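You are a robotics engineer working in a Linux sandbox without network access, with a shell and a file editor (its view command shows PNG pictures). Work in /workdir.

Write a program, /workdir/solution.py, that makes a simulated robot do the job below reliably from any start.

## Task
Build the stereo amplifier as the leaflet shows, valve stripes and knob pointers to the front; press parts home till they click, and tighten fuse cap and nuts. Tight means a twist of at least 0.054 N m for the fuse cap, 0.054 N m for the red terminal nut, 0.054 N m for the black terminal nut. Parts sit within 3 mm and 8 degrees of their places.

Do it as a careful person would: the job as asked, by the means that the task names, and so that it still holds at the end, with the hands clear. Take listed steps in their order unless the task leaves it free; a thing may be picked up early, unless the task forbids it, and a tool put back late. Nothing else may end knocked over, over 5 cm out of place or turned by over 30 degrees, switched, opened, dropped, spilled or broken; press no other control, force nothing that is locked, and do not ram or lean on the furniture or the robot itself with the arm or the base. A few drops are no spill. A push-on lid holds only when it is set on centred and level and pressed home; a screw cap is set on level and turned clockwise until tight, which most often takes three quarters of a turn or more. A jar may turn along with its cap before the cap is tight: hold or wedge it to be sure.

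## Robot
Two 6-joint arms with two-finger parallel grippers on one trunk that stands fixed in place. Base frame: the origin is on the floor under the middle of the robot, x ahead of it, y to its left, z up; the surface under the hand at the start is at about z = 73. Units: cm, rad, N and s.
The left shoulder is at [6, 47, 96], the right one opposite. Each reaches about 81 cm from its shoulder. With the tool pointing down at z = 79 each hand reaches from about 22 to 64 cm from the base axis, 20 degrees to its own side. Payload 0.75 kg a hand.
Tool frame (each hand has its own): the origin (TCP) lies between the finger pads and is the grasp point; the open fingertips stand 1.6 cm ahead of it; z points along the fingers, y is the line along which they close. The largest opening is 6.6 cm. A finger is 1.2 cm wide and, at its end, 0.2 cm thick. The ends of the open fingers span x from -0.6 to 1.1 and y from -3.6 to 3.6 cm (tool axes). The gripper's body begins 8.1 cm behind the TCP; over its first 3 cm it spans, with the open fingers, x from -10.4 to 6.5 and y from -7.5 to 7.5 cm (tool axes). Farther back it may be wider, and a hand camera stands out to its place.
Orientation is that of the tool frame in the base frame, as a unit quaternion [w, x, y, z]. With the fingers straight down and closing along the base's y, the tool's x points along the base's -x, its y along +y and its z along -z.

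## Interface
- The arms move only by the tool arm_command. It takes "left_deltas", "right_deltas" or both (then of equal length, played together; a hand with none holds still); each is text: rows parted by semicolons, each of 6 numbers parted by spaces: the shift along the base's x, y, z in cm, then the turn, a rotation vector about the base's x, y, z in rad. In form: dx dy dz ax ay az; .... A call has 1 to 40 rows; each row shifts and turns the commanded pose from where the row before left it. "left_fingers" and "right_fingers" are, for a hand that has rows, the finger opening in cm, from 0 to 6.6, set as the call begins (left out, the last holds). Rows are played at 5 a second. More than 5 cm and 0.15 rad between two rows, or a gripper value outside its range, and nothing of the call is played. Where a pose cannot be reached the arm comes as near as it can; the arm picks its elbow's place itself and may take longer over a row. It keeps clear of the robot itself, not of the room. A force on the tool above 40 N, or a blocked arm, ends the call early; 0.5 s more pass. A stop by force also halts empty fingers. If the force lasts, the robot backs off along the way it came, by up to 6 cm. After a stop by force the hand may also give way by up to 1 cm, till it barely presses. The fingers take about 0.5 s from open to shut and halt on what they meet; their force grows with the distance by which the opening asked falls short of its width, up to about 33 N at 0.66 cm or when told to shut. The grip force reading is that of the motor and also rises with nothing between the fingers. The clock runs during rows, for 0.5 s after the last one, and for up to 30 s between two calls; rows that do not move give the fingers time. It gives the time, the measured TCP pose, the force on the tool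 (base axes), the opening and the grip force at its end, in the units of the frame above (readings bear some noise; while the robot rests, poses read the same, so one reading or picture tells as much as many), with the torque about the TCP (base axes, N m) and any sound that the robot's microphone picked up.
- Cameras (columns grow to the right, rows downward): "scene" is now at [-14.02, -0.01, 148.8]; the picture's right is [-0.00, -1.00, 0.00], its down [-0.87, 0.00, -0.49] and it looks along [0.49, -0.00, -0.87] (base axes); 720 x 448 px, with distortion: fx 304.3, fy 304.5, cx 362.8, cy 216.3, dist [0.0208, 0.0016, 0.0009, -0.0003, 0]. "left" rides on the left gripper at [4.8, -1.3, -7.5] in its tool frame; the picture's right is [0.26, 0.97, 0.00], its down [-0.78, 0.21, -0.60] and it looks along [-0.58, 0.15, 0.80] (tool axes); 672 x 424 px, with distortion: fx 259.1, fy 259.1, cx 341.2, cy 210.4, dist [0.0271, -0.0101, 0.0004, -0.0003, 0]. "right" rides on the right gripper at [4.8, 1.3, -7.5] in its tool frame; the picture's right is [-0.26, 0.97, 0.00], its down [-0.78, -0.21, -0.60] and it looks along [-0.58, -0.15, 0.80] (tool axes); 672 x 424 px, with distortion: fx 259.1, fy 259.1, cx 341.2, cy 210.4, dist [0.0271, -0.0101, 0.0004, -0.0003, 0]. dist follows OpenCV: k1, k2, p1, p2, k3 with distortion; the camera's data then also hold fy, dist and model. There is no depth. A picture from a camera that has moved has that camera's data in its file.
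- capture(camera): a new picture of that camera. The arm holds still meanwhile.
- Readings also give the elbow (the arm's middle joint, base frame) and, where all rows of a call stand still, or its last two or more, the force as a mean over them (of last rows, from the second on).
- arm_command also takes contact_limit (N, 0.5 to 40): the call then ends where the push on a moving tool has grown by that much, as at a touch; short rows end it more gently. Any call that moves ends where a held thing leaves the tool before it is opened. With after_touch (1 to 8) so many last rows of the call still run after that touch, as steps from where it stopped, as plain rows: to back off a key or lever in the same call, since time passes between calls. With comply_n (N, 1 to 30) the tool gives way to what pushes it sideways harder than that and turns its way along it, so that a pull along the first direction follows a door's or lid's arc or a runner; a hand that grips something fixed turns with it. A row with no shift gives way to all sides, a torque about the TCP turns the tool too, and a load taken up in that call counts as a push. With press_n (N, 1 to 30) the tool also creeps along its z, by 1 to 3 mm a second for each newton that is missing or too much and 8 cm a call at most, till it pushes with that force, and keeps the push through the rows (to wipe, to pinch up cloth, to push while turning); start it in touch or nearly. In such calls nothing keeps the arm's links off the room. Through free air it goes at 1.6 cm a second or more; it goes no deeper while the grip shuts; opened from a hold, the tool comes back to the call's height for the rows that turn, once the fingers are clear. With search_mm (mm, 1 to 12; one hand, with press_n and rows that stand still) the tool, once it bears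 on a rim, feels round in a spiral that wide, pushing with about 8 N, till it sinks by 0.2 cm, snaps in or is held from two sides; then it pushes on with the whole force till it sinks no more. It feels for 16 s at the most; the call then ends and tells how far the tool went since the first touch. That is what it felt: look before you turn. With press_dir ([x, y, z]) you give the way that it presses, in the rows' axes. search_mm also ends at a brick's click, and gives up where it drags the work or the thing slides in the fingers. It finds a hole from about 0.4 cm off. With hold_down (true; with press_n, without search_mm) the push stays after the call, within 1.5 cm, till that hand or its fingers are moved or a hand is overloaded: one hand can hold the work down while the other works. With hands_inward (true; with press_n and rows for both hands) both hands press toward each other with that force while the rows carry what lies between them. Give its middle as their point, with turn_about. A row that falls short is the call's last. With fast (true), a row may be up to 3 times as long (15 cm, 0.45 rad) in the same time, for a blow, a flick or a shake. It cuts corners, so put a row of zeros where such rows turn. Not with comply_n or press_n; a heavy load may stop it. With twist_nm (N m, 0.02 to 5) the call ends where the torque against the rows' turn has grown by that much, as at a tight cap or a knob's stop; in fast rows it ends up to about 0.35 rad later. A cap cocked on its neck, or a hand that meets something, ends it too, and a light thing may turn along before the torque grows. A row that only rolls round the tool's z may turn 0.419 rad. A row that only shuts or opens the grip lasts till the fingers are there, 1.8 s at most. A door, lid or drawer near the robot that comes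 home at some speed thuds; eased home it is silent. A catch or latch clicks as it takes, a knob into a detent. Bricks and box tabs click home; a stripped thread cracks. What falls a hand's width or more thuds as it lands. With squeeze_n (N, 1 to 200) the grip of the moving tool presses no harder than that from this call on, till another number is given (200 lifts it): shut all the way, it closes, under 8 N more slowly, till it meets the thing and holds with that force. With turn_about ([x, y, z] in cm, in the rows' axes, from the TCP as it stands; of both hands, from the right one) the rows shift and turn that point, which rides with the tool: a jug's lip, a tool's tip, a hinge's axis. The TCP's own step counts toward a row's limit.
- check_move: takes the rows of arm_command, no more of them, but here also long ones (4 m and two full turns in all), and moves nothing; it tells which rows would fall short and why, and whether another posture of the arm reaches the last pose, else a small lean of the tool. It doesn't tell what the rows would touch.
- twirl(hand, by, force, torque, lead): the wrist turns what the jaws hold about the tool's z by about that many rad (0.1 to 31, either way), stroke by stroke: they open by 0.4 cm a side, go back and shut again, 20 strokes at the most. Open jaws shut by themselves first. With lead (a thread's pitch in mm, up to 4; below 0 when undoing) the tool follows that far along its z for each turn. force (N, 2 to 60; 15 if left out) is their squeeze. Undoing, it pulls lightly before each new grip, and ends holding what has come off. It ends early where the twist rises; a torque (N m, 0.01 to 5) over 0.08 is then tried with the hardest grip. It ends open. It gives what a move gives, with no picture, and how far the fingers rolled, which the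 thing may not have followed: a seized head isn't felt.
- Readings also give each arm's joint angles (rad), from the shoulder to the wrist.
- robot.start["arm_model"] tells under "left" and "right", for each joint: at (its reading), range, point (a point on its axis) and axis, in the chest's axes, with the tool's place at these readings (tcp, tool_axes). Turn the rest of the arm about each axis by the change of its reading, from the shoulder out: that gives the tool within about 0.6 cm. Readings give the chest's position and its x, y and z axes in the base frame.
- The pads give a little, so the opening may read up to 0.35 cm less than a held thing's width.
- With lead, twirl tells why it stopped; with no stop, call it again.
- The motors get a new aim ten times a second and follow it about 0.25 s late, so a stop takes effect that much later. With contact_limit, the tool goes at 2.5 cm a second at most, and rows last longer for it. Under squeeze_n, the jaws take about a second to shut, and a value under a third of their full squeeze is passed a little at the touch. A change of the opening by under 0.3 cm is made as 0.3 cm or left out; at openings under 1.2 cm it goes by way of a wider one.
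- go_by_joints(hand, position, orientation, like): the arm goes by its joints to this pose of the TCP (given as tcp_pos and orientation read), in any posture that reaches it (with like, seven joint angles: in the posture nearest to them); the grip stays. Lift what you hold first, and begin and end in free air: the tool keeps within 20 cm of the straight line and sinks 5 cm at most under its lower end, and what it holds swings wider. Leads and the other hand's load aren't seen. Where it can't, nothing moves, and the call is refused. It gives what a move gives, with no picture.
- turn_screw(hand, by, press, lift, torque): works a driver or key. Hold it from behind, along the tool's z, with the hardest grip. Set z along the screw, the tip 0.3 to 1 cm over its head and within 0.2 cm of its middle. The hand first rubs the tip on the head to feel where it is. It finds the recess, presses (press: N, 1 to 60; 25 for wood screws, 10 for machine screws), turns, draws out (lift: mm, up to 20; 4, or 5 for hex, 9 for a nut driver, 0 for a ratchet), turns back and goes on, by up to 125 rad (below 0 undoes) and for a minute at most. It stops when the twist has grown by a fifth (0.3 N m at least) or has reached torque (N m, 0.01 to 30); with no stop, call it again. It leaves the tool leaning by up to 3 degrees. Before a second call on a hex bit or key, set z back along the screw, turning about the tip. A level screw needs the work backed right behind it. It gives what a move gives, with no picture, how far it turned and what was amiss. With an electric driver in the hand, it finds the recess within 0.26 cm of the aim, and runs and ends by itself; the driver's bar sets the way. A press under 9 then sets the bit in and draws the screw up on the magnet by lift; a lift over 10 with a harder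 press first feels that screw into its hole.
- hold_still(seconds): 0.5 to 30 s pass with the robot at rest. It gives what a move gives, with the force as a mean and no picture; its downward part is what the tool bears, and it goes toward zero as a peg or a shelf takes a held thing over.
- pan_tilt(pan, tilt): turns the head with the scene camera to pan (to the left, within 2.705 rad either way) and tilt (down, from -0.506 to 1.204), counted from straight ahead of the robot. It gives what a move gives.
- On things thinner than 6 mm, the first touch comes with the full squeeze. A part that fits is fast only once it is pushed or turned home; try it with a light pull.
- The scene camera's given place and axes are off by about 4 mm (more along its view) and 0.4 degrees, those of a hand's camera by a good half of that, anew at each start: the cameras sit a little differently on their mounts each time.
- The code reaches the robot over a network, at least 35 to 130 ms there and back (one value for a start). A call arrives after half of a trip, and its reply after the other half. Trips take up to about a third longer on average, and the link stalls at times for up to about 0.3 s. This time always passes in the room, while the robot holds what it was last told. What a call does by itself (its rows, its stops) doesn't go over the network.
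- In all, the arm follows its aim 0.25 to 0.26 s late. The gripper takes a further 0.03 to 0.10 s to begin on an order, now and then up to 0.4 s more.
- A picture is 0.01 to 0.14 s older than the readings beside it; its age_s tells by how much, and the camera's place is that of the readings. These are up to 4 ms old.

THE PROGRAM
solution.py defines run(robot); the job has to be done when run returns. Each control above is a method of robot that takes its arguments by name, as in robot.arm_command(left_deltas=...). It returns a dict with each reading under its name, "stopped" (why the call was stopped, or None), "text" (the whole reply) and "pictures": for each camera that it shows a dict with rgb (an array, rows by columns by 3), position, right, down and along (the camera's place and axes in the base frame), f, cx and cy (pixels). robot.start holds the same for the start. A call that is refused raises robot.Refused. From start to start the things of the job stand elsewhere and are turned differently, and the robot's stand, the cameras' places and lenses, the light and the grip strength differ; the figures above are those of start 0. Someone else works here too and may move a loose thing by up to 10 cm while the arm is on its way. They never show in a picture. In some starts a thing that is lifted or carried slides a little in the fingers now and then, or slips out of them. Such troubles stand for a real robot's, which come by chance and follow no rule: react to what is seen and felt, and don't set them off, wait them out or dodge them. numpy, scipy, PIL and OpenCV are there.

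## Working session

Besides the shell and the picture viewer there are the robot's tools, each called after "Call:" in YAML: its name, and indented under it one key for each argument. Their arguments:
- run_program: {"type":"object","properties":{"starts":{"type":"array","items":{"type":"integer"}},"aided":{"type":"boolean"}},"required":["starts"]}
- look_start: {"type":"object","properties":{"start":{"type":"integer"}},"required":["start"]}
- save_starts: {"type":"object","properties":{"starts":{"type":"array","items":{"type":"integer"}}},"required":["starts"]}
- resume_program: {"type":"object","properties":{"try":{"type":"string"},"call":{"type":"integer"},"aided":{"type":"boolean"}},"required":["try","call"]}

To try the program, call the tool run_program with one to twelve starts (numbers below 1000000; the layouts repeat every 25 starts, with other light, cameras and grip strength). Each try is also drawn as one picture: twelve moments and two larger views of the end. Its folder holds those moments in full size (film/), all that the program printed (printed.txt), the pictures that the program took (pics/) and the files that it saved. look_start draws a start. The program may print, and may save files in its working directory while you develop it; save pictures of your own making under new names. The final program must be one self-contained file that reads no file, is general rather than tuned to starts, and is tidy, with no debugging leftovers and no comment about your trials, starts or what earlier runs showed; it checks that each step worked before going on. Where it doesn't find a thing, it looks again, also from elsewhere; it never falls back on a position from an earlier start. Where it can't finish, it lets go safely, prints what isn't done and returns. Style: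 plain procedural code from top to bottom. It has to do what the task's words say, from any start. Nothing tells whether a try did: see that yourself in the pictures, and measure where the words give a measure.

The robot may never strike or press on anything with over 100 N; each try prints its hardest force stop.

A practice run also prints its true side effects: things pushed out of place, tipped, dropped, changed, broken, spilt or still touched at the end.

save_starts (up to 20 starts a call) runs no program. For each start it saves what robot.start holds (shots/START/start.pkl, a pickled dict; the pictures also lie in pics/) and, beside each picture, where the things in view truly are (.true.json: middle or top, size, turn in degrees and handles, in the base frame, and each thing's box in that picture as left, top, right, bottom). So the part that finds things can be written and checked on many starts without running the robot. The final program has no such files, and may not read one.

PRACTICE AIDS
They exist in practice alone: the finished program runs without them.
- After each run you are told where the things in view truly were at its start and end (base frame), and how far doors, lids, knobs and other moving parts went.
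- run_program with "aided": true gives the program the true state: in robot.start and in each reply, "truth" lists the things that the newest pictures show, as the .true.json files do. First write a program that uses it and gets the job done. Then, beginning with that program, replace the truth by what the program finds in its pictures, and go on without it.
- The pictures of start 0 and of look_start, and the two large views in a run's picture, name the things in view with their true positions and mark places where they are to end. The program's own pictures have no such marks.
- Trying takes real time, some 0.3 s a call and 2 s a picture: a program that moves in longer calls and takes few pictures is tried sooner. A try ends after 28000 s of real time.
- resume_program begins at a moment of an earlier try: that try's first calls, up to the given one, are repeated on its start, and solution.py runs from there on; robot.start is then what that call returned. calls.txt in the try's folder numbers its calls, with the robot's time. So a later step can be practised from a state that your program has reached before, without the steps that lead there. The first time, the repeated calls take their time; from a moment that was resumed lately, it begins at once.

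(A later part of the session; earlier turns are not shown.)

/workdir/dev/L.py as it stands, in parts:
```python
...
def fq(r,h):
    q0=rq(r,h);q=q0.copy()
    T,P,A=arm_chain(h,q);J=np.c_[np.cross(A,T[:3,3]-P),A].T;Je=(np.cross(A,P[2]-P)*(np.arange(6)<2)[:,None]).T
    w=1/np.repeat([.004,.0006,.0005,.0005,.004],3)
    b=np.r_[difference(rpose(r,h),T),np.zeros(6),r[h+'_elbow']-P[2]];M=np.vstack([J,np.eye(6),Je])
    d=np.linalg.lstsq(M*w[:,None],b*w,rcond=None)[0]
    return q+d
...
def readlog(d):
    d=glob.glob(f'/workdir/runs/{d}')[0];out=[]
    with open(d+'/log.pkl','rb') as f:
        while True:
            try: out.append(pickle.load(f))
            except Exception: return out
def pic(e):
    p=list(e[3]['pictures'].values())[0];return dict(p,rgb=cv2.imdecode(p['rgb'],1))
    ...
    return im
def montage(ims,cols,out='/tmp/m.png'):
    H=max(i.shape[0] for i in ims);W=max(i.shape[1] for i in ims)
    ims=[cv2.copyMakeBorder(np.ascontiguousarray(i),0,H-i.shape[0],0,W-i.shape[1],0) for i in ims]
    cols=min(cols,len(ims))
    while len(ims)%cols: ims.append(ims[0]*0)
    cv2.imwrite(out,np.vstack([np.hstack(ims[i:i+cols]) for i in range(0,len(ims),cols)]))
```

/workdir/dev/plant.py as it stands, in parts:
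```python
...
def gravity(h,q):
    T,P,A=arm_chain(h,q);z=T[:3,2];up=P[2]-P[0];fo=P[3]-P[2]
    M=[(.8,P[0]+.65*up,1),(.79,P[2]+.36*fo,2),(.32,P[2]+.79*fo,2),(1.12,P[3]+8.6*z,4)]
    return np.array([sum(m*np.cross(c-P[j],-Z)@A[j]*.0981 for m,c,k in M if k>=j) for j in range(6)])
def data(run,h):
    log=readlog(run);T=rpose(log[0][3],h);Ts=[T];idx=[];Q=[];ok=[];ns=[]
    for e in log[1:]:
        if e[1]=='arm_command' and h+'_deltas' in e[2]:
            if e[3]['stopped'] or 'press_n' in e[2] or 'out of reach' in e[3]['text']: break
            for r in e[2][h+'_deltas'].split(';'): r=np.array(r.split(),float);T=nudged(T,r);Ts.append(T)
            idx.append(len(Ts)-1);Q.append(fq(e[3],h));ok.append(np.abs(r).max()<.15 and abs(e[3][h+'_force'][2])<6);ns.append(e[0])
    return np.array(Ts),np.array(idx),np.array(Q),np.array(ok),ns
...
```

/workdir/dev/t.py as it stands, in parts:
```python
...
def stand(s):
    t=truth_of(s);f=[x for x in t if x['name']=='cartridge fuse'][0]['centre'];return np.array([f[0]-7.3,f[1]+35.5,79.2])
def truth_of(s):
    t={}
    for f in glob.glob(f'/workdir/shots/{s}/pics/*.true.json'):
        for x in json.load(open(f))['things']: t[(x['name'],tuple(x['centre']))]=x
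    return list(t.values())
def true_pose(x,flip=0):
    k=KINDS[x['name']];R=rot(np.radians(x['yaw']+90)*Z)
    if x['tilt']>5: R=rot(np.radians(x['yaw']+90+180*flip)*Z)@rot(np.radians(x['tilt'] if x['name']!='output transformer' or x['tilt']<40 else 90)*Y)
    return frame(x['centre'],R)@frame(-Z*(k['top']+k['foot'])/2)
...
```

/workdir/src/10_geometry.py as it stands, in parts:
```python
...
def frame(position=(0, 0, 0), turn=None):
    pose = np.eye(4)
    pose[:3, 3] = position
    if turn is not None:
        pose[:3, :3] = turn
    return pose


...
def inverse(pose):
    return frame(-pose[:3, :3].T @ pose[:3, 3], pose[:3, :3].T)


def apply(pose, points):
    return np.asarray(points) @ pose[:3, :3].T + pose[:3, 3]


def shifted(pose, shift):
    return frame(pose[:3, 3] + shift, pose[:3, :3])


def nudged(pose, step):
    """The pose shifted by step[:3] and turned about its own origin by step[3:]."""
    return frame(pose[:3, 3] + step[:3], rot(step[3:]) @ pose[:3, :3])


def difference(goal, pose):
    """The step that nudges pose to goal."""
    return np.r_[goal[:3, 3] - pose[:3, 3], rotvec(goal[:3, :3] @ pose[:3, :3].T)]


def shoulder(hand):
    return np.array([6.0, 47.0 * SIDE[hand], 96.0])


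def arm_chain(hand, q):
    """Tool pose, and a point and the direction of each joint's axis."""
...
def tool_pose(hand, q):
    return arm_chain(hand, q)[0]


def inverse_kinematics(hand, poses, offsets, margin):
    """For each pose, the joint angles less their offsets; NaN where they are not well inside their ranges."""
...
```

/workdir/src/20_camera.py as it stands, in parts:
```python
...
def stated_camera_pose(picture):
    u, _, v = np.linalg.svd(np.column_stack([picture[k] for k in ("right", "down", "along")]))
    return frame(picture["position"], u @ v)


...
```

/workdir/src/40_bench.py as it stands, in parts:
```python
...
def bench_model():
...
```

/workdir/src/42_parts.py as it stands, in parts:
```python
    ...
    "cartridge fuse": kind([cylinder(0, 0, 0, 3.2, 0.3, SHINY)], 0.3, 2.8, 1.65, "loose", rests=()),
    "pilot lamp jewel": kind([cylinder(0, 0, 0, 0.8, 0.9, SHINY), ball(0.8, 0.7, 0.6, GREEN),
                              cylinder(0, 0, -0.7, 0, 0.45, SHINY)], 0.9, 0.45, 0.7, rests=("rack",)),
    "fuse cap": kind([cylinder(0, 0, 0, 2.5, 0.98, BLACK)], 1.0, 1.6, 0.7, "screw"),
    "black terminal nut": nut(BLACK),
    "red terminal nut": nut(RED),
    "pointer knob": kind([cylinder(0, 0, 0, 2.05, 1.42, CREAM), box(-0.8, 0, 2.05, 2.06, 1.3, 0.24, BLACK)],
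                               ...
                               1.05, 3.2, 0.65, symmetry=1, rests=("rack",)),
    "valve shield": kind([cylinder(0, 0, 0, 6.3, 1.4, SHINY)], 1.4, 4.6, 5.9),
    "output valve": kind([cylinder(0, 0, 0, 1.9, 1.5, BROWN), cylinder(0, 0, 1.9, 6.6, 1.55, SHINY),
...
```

View /workdir/start0/pics/000_scene.png

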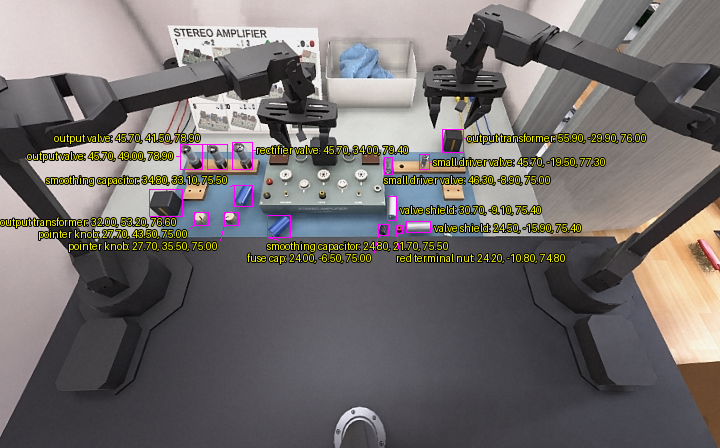

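```bash
cd /workdir/dev && time python3 plant.py 008_start4 008_start0 009_start5 009_start12 007_start4; cat > /tmp/k.py <<'E'
import sys; sys.path.insert(0,'/workdir/dev')
from plant import *
for run in ('009_start5','009_start12'):
  log=readlog(run)
  for h in SIDE:
    prev=None;D=[];TT=[]
    for e in log[1:]:
        if e[1]!='arm_command': continue
        q=fq(e[3],h);T,P,A=arm_chain(h,q);J=np.c_[np.cross(A,T[:3,3]-P),A]
        tau=J@np.r_[np.array(e[3][h+'_force'])/100,e[3][h+'_torque']]
        if h+'_deltas' in e[2] and prev is not None and not e[3]['stopped']:
            rows=np.array([r.split() for r in e[2][h+'_deltas'].split(';')],float)
            if np.abs(rows[:,3:]).max()==0 and np.abs(rows.sum(0)).max()<1:
                D.append(rows.sum(0)@np.linalg.inv(J)-(q-prev[0]));TT.append(tau-prev[1])
        prev=q,tau
    D=np.array(D)*1e3;TT=np.array(TT)
    print(run,h,len(D),'mrad/Nm',-(D*TT).sum(0)/(TT*TT).sum(0),-(D*D).sum(0)/(D*TT).sum(0),'corr',np.array([np.corrcoef(D[:,j],TT[:,j])[0,1] for j in range(6)]))
E
python3 /tmp/k.py; grep -h pick /workdir/runs/009_*/out.txt | cut -c1-130
```

```text
008_start4 left 33 off [ 0.04 -0.12  1.18  2.29 -1.47  0.2 ] sag [2.3 1.8 4.1 7.4] w0 [ 2.1 10.   4.8  1.4  3.7  4.3] k [ 1.1  0.3  1.  -1.1] 
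   rms [2.4 1.6 3.3 2.2 2.2 3.3] G [[6.5, 10.0], [4.5, 4.9], [-0.2, -0.0], [-0.1, 0.0]]
008_start4 right 20 off [-0.04  0.08  0.59 -0.83 -1.39 -0.26] sag [ 2.3  2.2 -0.2 -2.8] w0 [-0.  10.2  6.4  1.3 -1.8  3.4] k [ 1.   0.1  0.8 10. ] 
   rms [3.5 3.3 3.4 5.9 3.1 5.1] G [[4.0, 10.5], [4.5, 5.0], [-0.4, 0.0], [-0.1, 0.2]]
008_start0 left 208 off [ 0.29 -0.39  1.41  2.87 -4.08 -0.06] sag [  3.9  -0.5   7.2 107.8] w0 [   1.4   11.9 -112.8    3.1   -0.1    3.2] k [ 0.7 26.4 -8.3 10.3] 
   rms [1.8 1.8 3.9 2.6 2.8 3.8] G [[8.7, 9.1], [4.4, 4.7], [0.1, 0.1], [0.2, 0.3]]
009_start5 left 122 off [-0.06  0.09  0.92  1.92 -1.04  0.21] sag [ 2.3  1.5  2.2 11.8] w0 [ 2.7  7.3 11.5  0.7  2.6  3.2] k [ 1.2 -0.7  6.2  5. ] 
   rms [3.6 8.9 6.1 2.9 4.  4.7] G [[4.6, 11.4], [3.4, 4.9], [-0.3, 0.0], [-0.3, 0.2]]
009_start5 right 70 off [-0.03 -0.    0.49 -0.72 -1.32  0.02] sag [ 2.   2.3 13.4 -0.5] w0 [2.  4.9 4.5 2.3 2.3 2.4] k [ 1.7  0.9 -3.2  2.5] 
   rms [2.5 9.2 9.3 3.  4.6 5.1] G [[4.1, 12.9], [4.0, 5.3], [-0.3, 0.5], [-0.1, 0.6]]
009_start12 left 53 off [-0.    0.04  1.13  2.03 -1.29 -0.07] sag [ 2.5  0.5 11.7  6.6] w0 [ 2.5 12.8  6.8  2.3  5.2  5.8] k [ 0.8 -0.   2.1  2.7] 
   rms [ 3.1 13.4  6.   4.6  6.5  3.8] G [[6.0, 13.0], [3.4, 5.2], [-0.4, 0.1], [-0.2, 0.6]]
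009_start12 right 55 off [ 0.13  0.01  0.57 -0.59 -1.34 -0.07] sag [ 1.8  2.6  4.8 -1.8] w0 [ 2.6 10.2  2.4  2.4  4.3  2.5] k [ 0.8  2.   4.8 -1. ] 
   rms [1.4 8.9 9.2 2.3 4.4 2.7] G [[4.8, 12.9], [4.5, 5.3], [-0.4, 0.0], [-0.1, 0.5]]
007_start4 left 23 off [ 0.   -0.08  1.25  2.26 -1.41  0.13] sag [2.5 1.7 3.7 2.7] w0 [2.3 6.2 9.  3.6 5.6 6.1] k [1.6 0.2 0.3 3.6] 
   rms [4.2 4.3 7.2 4.3 3.5 6.5] G [[7.7, 11.5], [4.4, 4.9], [-0.2, 0.1], [-0.1, 0.5]]
009_start5 left 165 mrad/Nm [ 1.157  2.083  2.138  1.042  1.549 27.173] [ 17.657   6.065   4.442 133.805  23.611 188.775] corr [-0.256 -0.586 -0.694 -0.091 -0.256 -0.385]
009_start5 right 57 mrad/Nm [ 1.605  1.316  1.143  3.129  0.409 -8.693] [   7.706    7.557    6.761  118.818   48.828 -428.876] corr [-0.455 -0.416 -0.41  -0.161 -0.091  0.142]
009_start12 left 215 mrad/Nm [1.187 1.742 1.855 1.779 0.916 6.164] [  11.032    5.448    5.745  168.739   30.484 1030.821] corr [-0.329 -0.567 -0.568 -0.101 -0.172 -0.078]
009_start12 right 52 mrad/Nm [  1.164   1.97    1.474  -3.596   0.91  -14.515] [   4.921    4.537    3.958  -72.108   25.415 -197.825] corr [-0.483 -0.665 -0.609  0.221 -0.187  0.274]
pick cartridge fuse right -25 [0.   0.07 0.  ] [-0.004 -0.023  0.004] 0.48 32.9
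pick pointer knob left -45 [-0.05 -0.03  0.02] [ 0.003 -0.036 -0.002] 2.81 32.5
pick pointer knob left -15 [0.05 0.02 0.05] [-0.012 -0.006  0.009] 2.88 33.0
pick smoothing capacitor left -35 [-0.04 -0.03 -0.06] [0.062 0.061 0.057] 0.0 25.8
pick small driver valve right -35 [-0.02  0.01 -0.05] [-0.029 -0.043  0.01 ] 1.93 32.8
pick output valve left -53 [-0.04 -0.02 -0.01] [ 0.004 -0.011  0.011] 2.75 32.9
pick rectifier valve left -35 [ 0.02 -0.02 -0.01] [-0.015 -0.019  0.002] 3.74 32.6
pick output valve left -25 [-0.04 -0.01 -0.04] [-0.007 -0.009  0.011] 2.81 33.1
pick cartridge fuse right -25 [-0.   -0.02 -0.01] [ 0.005 -0.026  0.009] 0.47 32.3
pick pointer knob left 15 [-0.01  0.05 -0.07] [-0.007 -0.021 -0.002] 2.8 31.7
pick pointer knob left 15 [-0.01 -0.04 -0.06] [ 0.001 -0.03   0.001] 2.85 32.0
pick smoothing capacitor left 15 [0.03 0.01 0.03] [ 0.004 -0.016 -0.005] 2.85 32.5
pick small driver valve right -35 [ 0.01 -0.01 -0.08] [ 0.003 -0.021  0.001] 1.93 31.9
pick output valve left -15 [0.03 0.02 0.04] [ 0.014 -0.03   0.003] 2.85 32.2
pick rectifier valve left 0 [-0.02  0.02 -0.02] [-0.001 -0.015 -0.003] 3.65 32.2
pick output valve left 0 [0.02 0.02 0.06] [ 0.004 -0.014 -0.002] 2.75 31.9
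pick cartridge fuse right -25 [-0.06 -0.01 -0.01] [-0.004 -0.019  0.004] 0.5 32.9
pick pointer knob left 15 [-0.06  0.02 -0.02] [-0.004 -0.024 -0.008] 2.81 33.0
pick pointer knob left 15 [-0.05  0.03 -0.03] [-0.001 -0.037  0.001] 2.84 32.7
pick smoothing capacitor left 15 [-0.04 -0.01  0.03] [-0.007 -0.024 -0.004] 2.84 33.2
pick small driver valve right -35 [ 0.01  0.   -0.02] [ 0.007 -0.038 -0.009] 1.91 32.4
pick output valve left -15 [ 0.   -0.   -0.02] [ 0.007 -0.034 -0.008] 2.84 32.8
pick rectifier valve left 0 [-0.01 -0.03 -0.09] [ 0.006 -0.011  0.004] 3.67 33.7
pick output valve left 0 [ 0.01 -0.05 -0.02] [ 0.005 -0.019 -0.004] 2.74 33.0
pick cartridge fuse right -15 [0.01 0.03 0.06] [-0.003 -0.031  0.006] 0.49 32.9
pick pointer knob left -35 [0.01 0.03 0.12] [-0.026 -0.017  0.005] 2.83 32.7
pick pointer knob left 0 [ 0.03 -0.06  0.03] [-0.002 -0.016 -0.001] 2.89 33.4
pick smoothing capacitor left -25 [ 0.01 -0.01 -0.03] [-0.02  -0.018  0.005] 2.86 32.8
pick small driver valve right -25 [-0.02 -0.01 -0.02] [-0.003 -0.011 -0.006] 1.92 33.4
pick output valve left -45 [0.03 0.02 0.03] [ 0.009 -0.029  0.001] 0.0 23.9
pick rectifier valve left -25 [ 0.04 -0.02  0.05] [ 0.003 -0.02   0.009] 3.7 32.5
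pick output valve left -15 [0.   0.05 0.05] [0.009 0.003 0.005] 2.73 32.6
real	0m8.652s
user	0m10.284s
sys	0m0.192s
```

```bash
cd /workdir/dev && cat > /tmp/k.py <<'E'
import sys; sys.path.insert(0,'/workdir/dev')
from plant import *
run,h=sys.argv[1:3]
Ts,idx,Q,ok,ns=data(run,h)
q0=inverse_kinematics(h,Ts[0],0,-1);sag=gravity(h,q0)*np.array([0,2.3,2,6,6,0])*1e-3
T0=tool_pose(h,q0-sag);T=Ts.copy();T[:,:3,3]+=T0[:3,3]-Ts[0,:3,3];T[:,:3,:3]=T[:,:3,:3]@Ts[0,:3,:3].T@T0[:3,:3]
A=inverse_kinematics(h,T,0,-1)[idx]
f=lambda v,w=4:' '.join('%*.0f'%(w,x) for x in v)
for i in range(1,len(Q)):
  if int(sys.argv[3])<=ns[i]<=int(sys.argv[4]):
    G=gravity(h,Q[i]);s=G*np.array([0,2.3,2,6,6,0])*1e-3
    print('%3d'%ns[i],f((Q[i]-Q[i-1])*1e3,5),'|',f((A[i]+s-Q[i])*1e3,3),'| %.1f %.1f q2 %.2f'%(G[1],G[2],Q[i][2]))
E
python3 /tmp/k.py 009_start12 left 0 130
```

```text
  3   239  1263 -1154   197  -259 -1193 |  -2  29 -29  13  17  -4 | 11.9 5.0 q2 0.87
  5   -18   -19    -6   -89   270  -790 |  -4  -8 -29   6  39  -6 | 11.6 4.8 q2 0.86
  7   -91  -300   630   177  -823  1178 |  -5 -26   7   9   3   1 | 10.0 4.9 q2 1.49
  9     8   -29   118   499  -174  2586 |   1 -27   7 -22  -3  30 | 9.8 4.8 q2 1.61
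 11  -274   143  -531  -661   961  -288 |  -1  21 -15  -8   8  -1 | 10.6 4.8 q2 1.08
 13   -89     1    83    73    89 -1489 |  -1 -21  16   3  -3  -1 | 10.4 4.6 q2 1.16
 15   151  -223   411   -76  -343 -1777 |  -1 -19  -2   7  10  -7 | 8.9 4.5 q2 1.57
 17   106  -818   441  -156   293  1795 |   1 -18   2  -1   5   6 | 2.8 4.9 q2 2.01
 61  -322  1104  -172  1141  -529 -2707 |  -4  19 -13   2  11  -4 | 9.1 2.9 q2 1.84
 62     0    25   -19     5    -4    -8 |   2  16 -11   4  10   1 | 9.2 2.9 q2 1.82
 63     1    17    -3    11    -4   -14 |   2  19 -14   1   7   2 | 9.3 2.8 q2 1.82
 64    -2    18   -11    -0     1    -7 |  -2  17 -11   0   6   0 | 9.3 2.8 q2 1.81
 65    -0     2    -4    -0     1    -2 |  -1  14  -7   1   5   2 | 9.4 2.8 q2 1.80
 66     0   -97    11   -43    47    84 |  -2 -22   2  -5  18   6 | 9.2 3.1 q2 1.81
 67   791   330  -869 -1219  -545  2570 |   1  21   4  12   0 -12 | 12.7 5.2 q2 0.95
 69     9     7    -9    -8    11    11 |  -0  21 -13  15   9 -15 | 12.8 5.2 q2 0.94
 70    -3    15   -18    10     5   -11 |  -3  18  -5  12   1 -15 | 12.8 5.2 q2 0.92
 71     2     4    -0    -6   -10    10 |   1  16  15   5 -10  -8 | 12.8 5.2 q2 0.92
 72     1    -0    10    -2    -5     3 |   0  11  14   6  -8  -9 | 12.8 5.2 q2 0.93
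 73    -1     2     1     0     1    -2 |  -5   9  15  13 -10 -18 | 12.8 5.2 q2 0.93
 74    -3     1    -1     4     0    -7 |  -4  14  -0  13  -0 -16 | 12.8 5.2 q2 0.93
 75     2    -1    -7     0    11     2 |   1  14  -3   6  -1  -8 | 12.8 5.2 q2 0.92
 78     0     1     2    -2    -2     2 |   1  19  -2   7  -7  -8 | 12.8 5.2 q2 0.92
 79     0    10    -4    -2    -4     2 |   1  15   4   7 -11  -9 | 12.8 5.2 q2 0.92
 80    -0     1     2    -3    -6     2 |   1  20   4   8 -13  -8 | 12.8 5.2 q2 0.92
 81    -0     0     1    -1    -4     3 |   1  26   4   8 -16  -9 | 12.8 5.2 q2 0.92
 82     1     4    -1    -4    -6     4 |   0  29   6  10 -18 -11 | 12.8 5.2 q2 0.92
 83     0     2    -2    -1    -1     4 |   0  34   9   9 -25 -13 | 12.9 5.2 q2 0.92
 84    -0     1     1    -2    -6     4 |   1  40   9   9 -26 -15 | 12.9 5.2 q2 0.92
 85    -1     4     0    -4   -14    -1 |   2  43   9  12 -19 -12 | 12.9 5.2 q2 0.92
 86    -0     3    -1    -3    -6     4 |   2  47  10  13 -21 -14 | 12.9 5.2 q2 0.92
 87    -0     1     5    -3   -14     1 |   3  53   5  14 -14 -13 | 12.9 5.2 q2 0.92
 88    -1     5    -3    -1   -10     1 |   4  55   8  14 -11 -11 | 12.9 5.2 q2 0.92
 89    -1     5    -1    -6   -10     5 |   5  58   8  18  -7 -14 | 12.9 5.2 q2 0.92
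 90    -1     3    -1    -0    -4     1 |   5  63   9  16  -9 -13 | 12.9 5.2 q2 0.92
 91    -0     5    -2    -1    -9     1 |   6  66  10  15  -6 -11 | 12.9 5.2 q2 0.91
 92    -2     5    -0    -1   -14    -2 |   7  68   9  14   2  -7 | 12.9 5.2 q2 0.91
 93     1     8    -7    -5    -6     0 |   7  68  14  17   2  -5 | 13.0 5.2 q2 0.91
 95     0     0    -0    -2     0     2 |   7  60  16  21   8  -9 | 13.0 5.2 q2 0.91
 96     0    -0    -0     0     2     0 |   7  52  18  22  12 -12 | 13.0 5.2 q2 0.91
 97    -0    -0    -0     1     0    -0 |   7  45  19  23  18 -13 | 13.0 5.2 q2 0.91
 98    -0    -0    -1     2     2    -2 |   7  37  21  23  23 -14 | 13.0 5.2 q2 0.91
 99     0     0    -2     1     5     0 |   7  30  23  23  24 -16 | 13.0 5.2 q2 0.90
100     0    -0    -0     1     4    -0 |   7  23  24  24  27 -18 | 13.0 5.2 q2 0.90
101     0    -0    -2     4     7    -2 |   7  16  26  21  27 -18 | 13.0 5.2 q2 0.90
102     3    -1     9     3    15    -6 |   3  16  17  18  12 -12 | 12.9 5.2 q2 0.91
103     5   -48    -8    55   114   -52 |  -2 -32  -1   8  -2 -10 | 12.8 5.2 q2 0.90
106  -487 -1456  1062    95   998   108 |   4 -15  -1   3  11   9 | 2.7 4.9 q2 1.96
107   -11    20    86     5   -50    -9 |  -2   6   0   8   0  -2 | 2.8 4.9 q2 2.05
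108     4   913  -104  -290  -738  1313 |   4   6   1 -16  -7  16 | 8.3 3.2 q2 1.95
109    -4    35   -18    -5   -16     3 |   4   6   0 -15  -7  17 | 8.4 3.1 q2 1.93
110     1    18     0    -6   -17    11 |   6   7  -2 -15  -7  16 | 8.5 3.1 q2 1.93
111    -0     9    -2    -4   -10     2 |   4  10  -1 -14  -6  17 | 8.5 3.1 q2 1.93
112    -0    -0     3    -4    -9     3 |   4  -1  14 -13  -5  16 | 8.5 3.0 q2 1.93
113     0     0     4     0    -2    -0 |   3  -3  13 -14  -4  16 | 8.5 3.0 q2 1.93
114    -0     0     1    -1    -1     0 |   3  -3  11 -13  -3  16 | 8.5 3.0 q2 1.93
115     0   -91    -9    40   103   -50 |   2 -31  -3  -3   0  -1 | 8.2 3.4 q2 1.92
116   326   332  -816   132   355  -559 |   4  19   6  -4  -3   2 | 11.5 4.7 q2 1.11
117     3     7     2    -1    -9    -1 |   4  16  10  -4  -4   7 | 11.5 4.7 q2 1.11
118     0     8     3    -1    -7     1 |   3  20   1  -3  -2   7 | 11.5 4.7 q2 1.11
119    -3     2    20     2   -25    -1 |   0  15  10  -7  -4   7 | 11.5 4.6 q2 1.13
120    -0     0     2    -1     1     0 |   0  20 -10  -5   8   5 | 11.5 4.6 q2 1.14
121     3     6   -15    -0    16     2 |   3  19 -10  -5   4   7 | 11.5 4.6 q2 1.12
122    -3     4    -9    -0     4     0 |   0  18 -12  -4   5  -0 | 11.5 4.6 q2 1.11
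123     1    -0    -5     2     5    -1 |   6  18 -10  -6   4   7 | 11.5 4.7 q2 1.11
124     0    -0     0     1     0     0 |   5  11   5  -7  -3   8 | 11.5 4.7 q2 1.11
127     3     0     4    -6    -9     3 |   2  16   6  -2  -4   7 | 11.5 4.7 q2 1.11
128    -2     3     2     3    -8     0 |   4  18   8  -6  -5   8 | 11.6 4.6 q2 1.11
129     0     1     7    -2   -10     3 |   4  22   5  -4  -5   7 | 11.5 4.6 q2 1.12
130     0    -0     1    -2    -2    -0 |   4  28   8  -3 -12   8 | 11.5 4.6 q2 1.12
```

```bash
cd /workdir/dev && cat > /tmp/k.py <<'E'
import sys; sys.path.insert(0,'/workdir/dev')
from t import *
S=9;im=np.full((56*S,112*S,3),255,np.uint8)
px=lambda p:(int((56-p[1])*S),int((28-p[0])*S))
m=bench_model()
for c,h,f in zip(m['centre'],m['half'],m['form']):
    if f==BOX and h[0]>1: cv2.rectangle(im,px(c+h),px(c-h),(200,200,200))
ab={'cartridge fuse':'f','pilot lamp jewel':'J','fuse cap':'F','black terminal nut':'b','red terminal nut':'r','pointer knob':'k','output transformer':'T','smoothing capacitor':'C','small driver valve':'v','valve shield':'S','output valve':'O','rectifier valve':'R'}
cols={'F':(0,0,0),'b':(90,90,90),'r':(0,0,255),'k':(0,160,200),'T':(120,0,120),'C':(255,0,0),'S':(150,150,0),'v':(0,160,0),'J':(0,200,0)}
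import collections;tl=collections.defaultdict(list)
for s in range(20):
    for x in truth_of(s):
        p=np.array(x['centre'])-stand(s);a=ab[x['name']];u=px(p);cv2.putText(im,a,(u[0]-4,u[1]+4),0,.4,cols.get(a,(0,0,0)))
        tl[a].append((int(round(x['tilt']/5)*5)))
for a in tl: print(a,len(tl[a]),sorted(collections.Counter(tl[a]).items()))
cv2.imwrite('/tmp/m.png',im)
E
python3 /tmp/k.py
```

```text
f 20 [(0, 20)]
O 39 [(0, 39)]
R 20 [(0, 20)]
v 40 [(0, 38), (90, 2)]
S 40 [(90, 40)]
C 40 [(0, 6), (90, 34)]
T 40 [(25, 3), (75, 1), (80, 1), (85, 1), (90, 21), (95, 6), (100, 4), (105, 1), (110, 2)]
k 40 [(0, 40)]
r 20 [(0, 20)]
F 2 [(90, 2)]
b 19 [(0, 15), (90, 1), (180, 3)]
```

View /tmp/m.png

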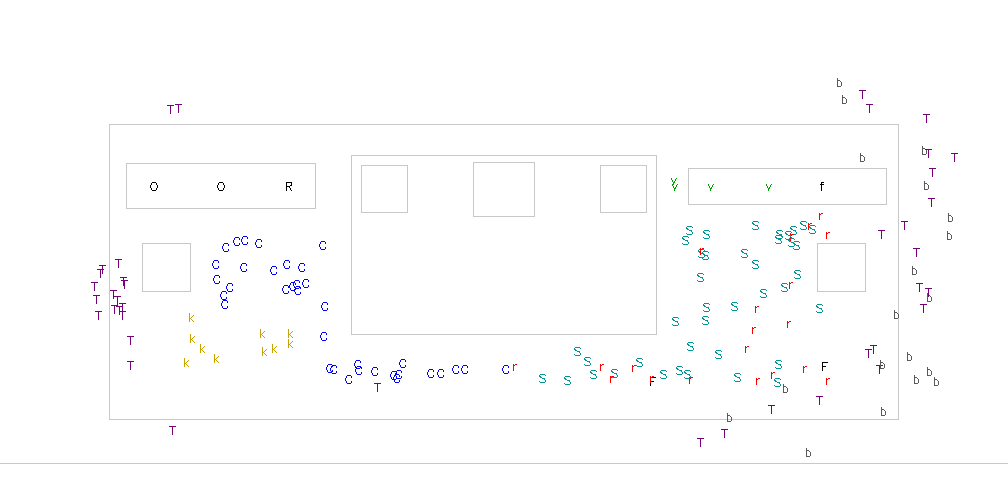

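```bash
cd /workdir/dev && cat > /tmp/k.py <<'E'
import sys; sys.path.insert(0,'/workdir/dev')
from L import *
log=readlog('009_start12');c=[e for e in log if e[1]=='capture']
print([(e[0],e[2]['camera'][0]) for e in c])
montage([pic(e)['rgb'][:,:,::-1] for e in (c[6],c[7],c[14],c[15])],2)
E
python3 /tmp/k.py
```

```text
[(4, 'l'), (6, 'l'), (8, 'l'), (10, 'l'), (12, 'l'), (14, 'l'), (16, 'l'), (19, 'r'), (21, 'r'), (23, 'r'), (25, 'r'), (27, 'r'), (29, 'r'), (31, 'r'), (45, 'r'), (46, 'l'), (51, 'l'), (58, 'l'), (76, 'l'), (77, 'r'), (94, 'r'), (104, 'r'), (125, 'l'), (126, 'r'), (143, 'r'), (154, 'r'), (176, 'l'), (177, 'r'), (194, 'r'), (202, 'r'), (220, 'r'), (221, 'l'), (238, 'l'), (249, 'l'), (268, 'l'), (269, 'r'), (286, 'r'), (297, 'r'), (311, 'l'), (312, 'r'), (329, 'r'), (340, 'r'), (362, 'l'), (363, 'r'), (380, 'r'), (391, 'r')]
```

View /tmp/m.png

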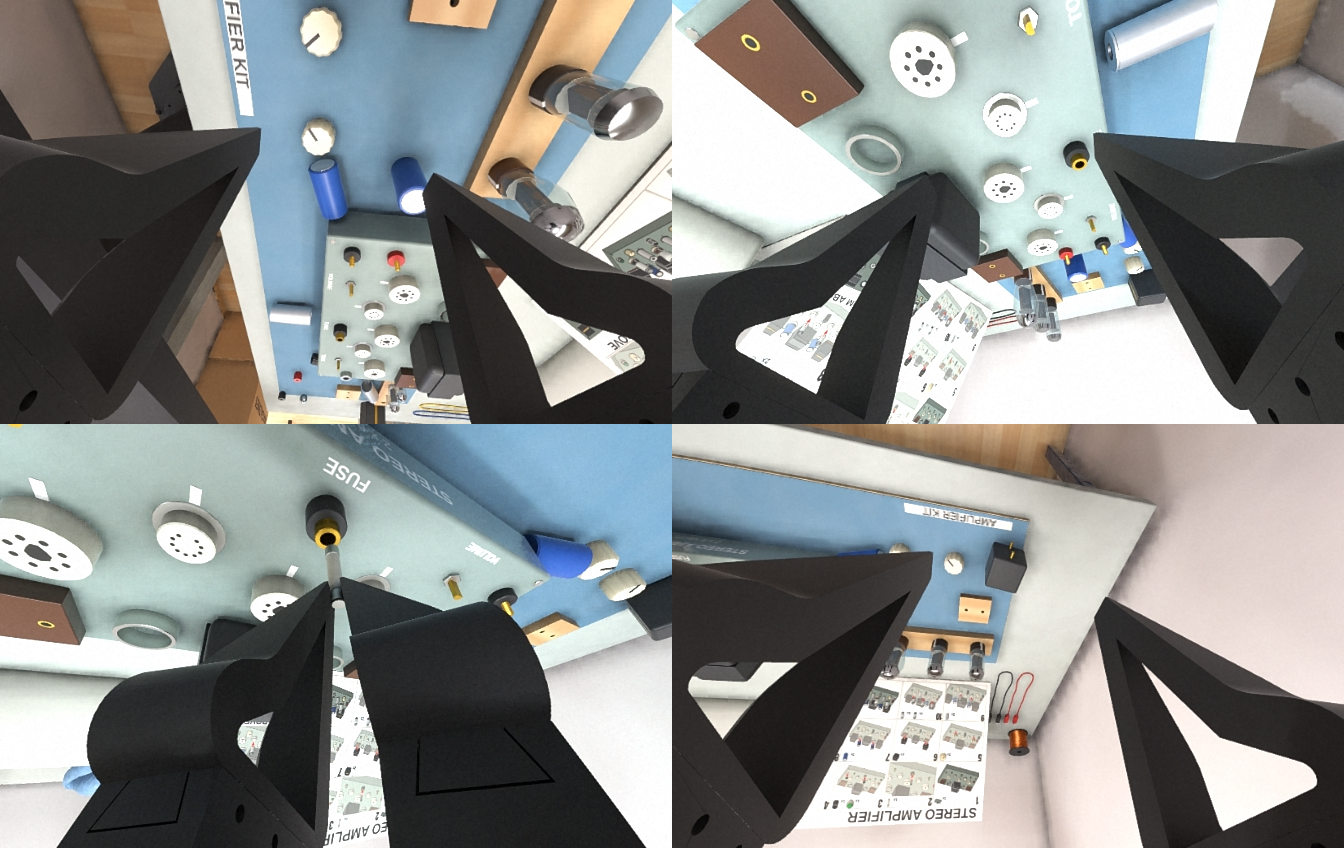

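```bash
cd /workdir && cat > src/50_arms.py <<'E'
# ---------------------------------------------------------------------------
# Driving the arms. The joints sag and trail their aims by their friction, and
# their readings are off by amounts that are estimated from pictures of the bench.
# ---------------------------------------------------------------------------

WORLD = {}
ARMS = {}
# For each joint, in rad or rad per N m: sag under weight, friction, its growth with weight, give under a push.
SAG = np.array([0, 2.3, 1.9, 6, 6, 0]) * 1e-3
FRICTION = np.array([2.3, 7.5, 6, 2.2, 3.6, 2.8]) * 1e-3
LOAD_FRICTION = np.array([0, 1.1, 0.5, 2, 2.5, 0]) * 1e-3
GIVE = np.array([3, 3, 3, 15, 10, 60]) * 1e-3
# Joint offsets, camera mount (shift, turn) and arm base (shift, turn).
ERROR_SPREAD = np.repeat([0.015, 0.06, 0.2, 0.004, 1.5, 0.012], 3)
STILL = np.zeros(6)
NEIGHBOURS = np.mgrid[-4:5, -4:5, -4:5].reshape(3, -1).T


def read_joints(reply, hand):
    """Joint angles, sharpened by the finer readings of the tool and the elbow."""
    q = np.delete(np.array(reply[hand + "_joint angles"], float), 2)
    tool, points, axes = arm_chain(hand, q)
    elbow = np.cross(axes, points[2] - points) * (np.arange(6) < 2)[:, None]
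    slopes = np.vstack([np.cross(axes, tool[:3, 3] - points).T, elbow.T, 10 * np.eye(6)])
    misses = np.r_[reply[hand + "_tcp_pos"] - tool[:3, 3], reply[hand + "_elbow"] - points[2], np.zeros(6)]
    return q + np.linalg.lstsq(slopes, misses, rcond=None)[0]


def note_readings(reply):
    for hand, arm in ARMS.items():
        arm.update(q=read_joints(reply, hand), opening=reply[hand + "_opening"],
                   force=np.array(reply[hand + "_force"], float))
    for line in reply["text"].splitlines():
        if line.startswith("heard") and ("snap" in line or "click" in line):
            WORLD["clicks"] += 1


def usual_slack(hand, q):
    """The leads of the aim at which each joint begins to turn back, and to turn on."""
    tool, points, axes = arm_chain(hand, q)
    weights = ((7.8, 0.35 * points[0] + 0.65 * points[2], 1), (10.9, (points[2] + points[3]) / 2, 2),
               (11.0, points[3] + 8.6 * tool[:3, 2], 4))
    load = sum(np.sum(np.cross(middle - points, -Z * weight / 100) * axes, 1) * (np.arange(6) <= last)
               for weight, middle, last in weights)
    return np.outer((-1, 1), FRICTION + LOAD_FRICTION * np.abs(load)) - SAG * load


def set_up_arms(robot):
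    WORLD.clear()
    WORLD.update(robot=robot, parts=[], clicks=0)
    for hand in SIDE:
        q = read_joints(robot.start, hand)
        mount = inverse(tool_pose(hand, q)) @ stated_camera_pose(robot.start["pictures"][hand])
        slack = usual_slack(hand, q)
        ARMS[hand] = {"aim": q + slack.mean(0), "slack": slack, "heading": np.zeros(6), "stated mount": mount,
                      "errors": np.zeros(18), "doubt": np.diag(ERROR_SPREAD ** 2), "sightings": [], "load": None}
    note_readings(robot.start)


def base_error(hand):
    errors = ARMS[hand]["errors"]
    return frame(shoulder(hand) + errors[12:15], rot(errors[15:])) @ frame(-shoulder(hand))


def true_tool(hand, q=None):
    """Where the tool truly is at the given, or else the present, joint readings."""
    arm = ARMS[hand]
    return base_error(hand) @ tool_pose(hand, (arm["q"] if q is None else q) + arm["errors"][:6])


def camera_mount(hand):
    return nudged(ARMS[hand]["stated mount"], ARMS[hand]["errors"][6:12])


def joints_for(hand, poses, margin=0.05):
    """The joint readings at which the tool truly has each pose; NaN where it is out of reach."""
    return inverse_kinematics(hand, inverse(base_error(hand)) @ poses, ARMS[hand]["errors"][:6], margin)


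def point_slopes(hand, point):
    """How a point of the tool moves with each joint."""
    tool, points, axes = arm_chain(hand, ARMS[hand]["q"] + ARMS[hand]["errors"][:6])
    return np.cross(axes, apply(tool, point) - points)


def command(hand, rows, fingers=None, **options):
    if fingers is not None:
        options[hand + "_fingers"] = float(np.clip(fingers, 0, WIDE_OPEN))
    text = "; ".join(" ".join("%.5f" % value for value in row) for row in rows)
    reply = WORLD["robot"].arm_command(**{hand + "_deltas": text}, **options)
    note_readings(reply)
    reply["cut short"] = bool(reply["stopped"]) or "out of reach" in reply["text"]
    if reply["cut short"]:
        arm = ARMS[hand]
        arm.update(aim=arm["q"], slack=usual_slack(hand, arm["q"]), heading=np.zeros(6))
    return reply


def play(hand, aims, pace=1.0, rest=0, **options):
    """Sends the arm's aim through the given joint angles, then lets it rest for some rows."""
    arm = ARMS[hand]
    rows, pose = [], tool_pose(hand, arm["aim"])
    for aim in aims:
        step = difference(tool_pose(hand, aim), pose)
        count = 1 + int(max(np.linalg.norm(step[:3]) / 4, np.linalg.norm(step[3:]) / 0.135,
                            np.abs(aim - arm["aim"]).max() / 0.22) / pace)
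        while True:
            poses = [pose] + [tool_pose(hand, q) for q in np.linspace(arm["aim"], aim, count + 1)[1:]]
            steps = np.array([difference(b, a) for a, b in zip(poses, poses[1:])])
            if np.all(np.linalg.norm(steps.reshape(-1, 2, 3), axis=2) < (4.8, 0.145)):
                break
            count += 1
        rows += list(steps)
        arm["aim"], pose = aim, poses[-1]
    rows += [STILL] * rest
    for first in range(0, len(rows), 40):
        reply = command(hand, rows[first:first + 40], **options)
        if reply["cut short"]:
            break
    return reply


def drive(hand, path, **options):
    """Moves through joint readings, with each aim set ahead by the joints' slack."""
    arm = ARMS[hand]
    aims, before, heading = [], arm["q"], arm["heading"]
    for q in path:
        heading = np.where(np.abs(q - before) > 0.002, np.sign(q - before), heading)
        slack = usual_slack(hand, q)
        aims.append(q + slack.mean(0) + heading * np.ptp(slack, axis=0) / 2)
        before = q
    reply = play(hand, aims, **options)
    if not reply["cut short"]:
        settled = (path[-1] - arm["q"]).clip(-0.03, 0.03) if options.get("rest") else 0
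        arm.update(slack=slack + settled, heading=heading)
    return reply


def learn_slack(hand, before, free):
    """A joint that has just moved is at one end of its slack; in free air none is beyond it."""
    arm = ARMS[hand]
    moved, lead = arm["q"] - before, arm["aim"] - arm["q"]
    for j in range(6):
        end = int(lead[j] > arm["slack"][:, j].mean())
        way, surplus = 2 * end - 1, lead[j] - arm["slack"][end, j]
        if moved[j] * way > 0.0015 or surplus * way > 0:
            if free or surplus * way < 0 or j not in (1, 2):
                arm["slack"][slice(None) if way == arm["heading"][j] else end, j] += surplus
            if moved[j] * way > 0.0015:
                arm["heading"][j] = way


def shift_to(hand, point, target, free=True):
    """Brings a point of the tool to a place nearby. The aim is only shifted, as turns are played coarsely."""
    arm = ARMS[hand]
    tool, points, axes = arm_chain(hand, arm["aim"])
    per_shift = np.linalg.inv(np.hstack([np.cross(axes, tool[:3, 3] - points), axes]))[:3]
    slopes = point_slopes(hand, point)
    miss = target - apply(true_tool(hand), point)
    shift, before = miss, arm["q"]
    for step in (0.3, 0.1, 0.04, 0.015):
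        shifts = shift + step * NEIGHBOURS
        lead = arm["aim"] - arm["q"] + shifts @ per_shift
        left = (miss - (lead - lead.clip(*arm["slack"])) @ slopes) * (1, 1, 0.3)
        shift = shifts[np.argmin(np.sum(left ** 2 + 0.004 * (shifts - miss) ** 2, 1))]
    count = 1 + int(np.linalg.norm(shift) / 0.7)
    aim = inverse_kinematics(hand, shifted(tool, shift), 0, -0.1)
    if not np.isnan(aim[0]) and not command(hand, [np.r_[shift / count, 0, 0, 0]] * count + [STILL])["cut short"]:
        arm["aim"] = aim
        learn_slack(hand, before, free)
    return target - apply(true_tool(hand), point)


def downward_push(hand, point):
    """How hard a point of the tool presses down, in N, going by the shoulder's lead."""
    arm = ARMS[hand]
    surplus = arm["aim"][1] - arm["q"][1] - arm["slack"][1, 1]
    return surplus / GIVE[1] / (-point_slopes(hand, point)[1, 2] / 100)
E
python3 - <<'E'
import sys; sys.path.insert(0,'/workdir/dev')
from L import *
for run in ('009_start5','009_start18','009_start9'):
  log=readlog(run)
  for e in log:
    t=e[3].get('text','')
    x=[l for l in t.split('\n') if not l.startswith(('left_','right_','t:','chest','head','left joints','right joints','taken')) and l and 'stops so far' not in l]
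    if x: print(run,e[0],x, e[3]['stopped'])
print(log[50][3].keys());print(log[50][3]['text'])
E
```

```text
009_start5 93 ['heard: snap'] None
009_start5 130 ['heard: snap'] None
009_start18 78 ['stopped in row 1 (left hand): the force on the tool passed its limit at 55 N (the readings are from after the stop); the commanded pose is now the measured one'] stopped in row 1 (left hand): the force on the tool passed its limit at 55 N (the readings are from after the stop); the commanded pose is now the measured one
009_start18 98 ['heard: snap'] None
009_start9 108 ['stopped in row 1 (left hand): the force on the tool passed its limit at 54 N (the readings are from after the stop); the commanded pose is now the measured one'] stopped in row 1 (left hand): the force on the tool passed its limit at 54 N (the readings are from after the stop); the commanded pose is now the measured one
009_start9 163 ['stopped in row 1 (right hand): the force on the tool passed its limit at 72 N (the readings are from after the stop); the commanded pose is now the measured one'] stopped in row 1 (right hand): the force on the tool passed its limit at 72 N (the readings are from after the stop); the commanded pose is now the measured one
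009_start9 190 ['stopped in row 9 (left hand): the force on the tool passed its limit at 50 N (the readings are from after the stop); the commanded pose is now the measured one'] stopped in row 9 (left hand): the force on the tool passed its limit at 50 N (the readings are from after the stop); the commanded pose is now the measured one
dict_keys(['stopped', 'text', 't', 'left_tcp_pos', 'left_orientation', 'left_force', 'left_torque', 'left_opening', 'left_grasp_force', 'left_joint angles', 'left_elbow', 'right_tcp_pos', 'right_orientation', 'right_force', 'right_torque', 'right_opening', 'right_grasp_force', 'right_joint angles', 'right_elbow', "right joints allow a turn about the tool's z of", 'chest position', 'chest axes', 'head pan, tilt', 'truth', 'pictures'])
t: 96.6
left_tcp_pos: [40.0, 6.12, 85.36]
left_orientation: [0.399, 0.571, 0.653, -0.296]
left_force: [-5.7, 4.1, 2.8]
left_torque: [-0.06, 0.01, -0.16]
left_opening: 6.59
left_grasp_force: 0.0
left_joint angles: [0.67, 0.522, 0.0, 1.951, 1.937, 0.625, -2.487]
left_elbow: [21.82, 34.51, 118.99]
right_tcp_pos: [41.47, 0.76, 85.56]
right_orientation: [0.122, -0.493, 0.86, 0.055]
right_force: [-5.5, -8.8, -0.5]
right_torque: [0.17, -0.06, 0.01]
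right_opening: 0.49
right_grasp_force: 33.3
right_joint angles: [0.93, 0.782, 0.0, 1.07, 0.003, 1.023, -0.113]
right_elbow: [21.1, -26.69, 113.1]
right joints allow a turn about the tool's z of: [3.142, -2.967]
chest position: [-0.0, 0.0, 96.0]
chest axes: [[1.0, 0.0, 0.0], [0.0, 1.0, 0.0], [0.0, 0.0, 1.0]]
head pan, tilt: [0.056, 0.838]
```

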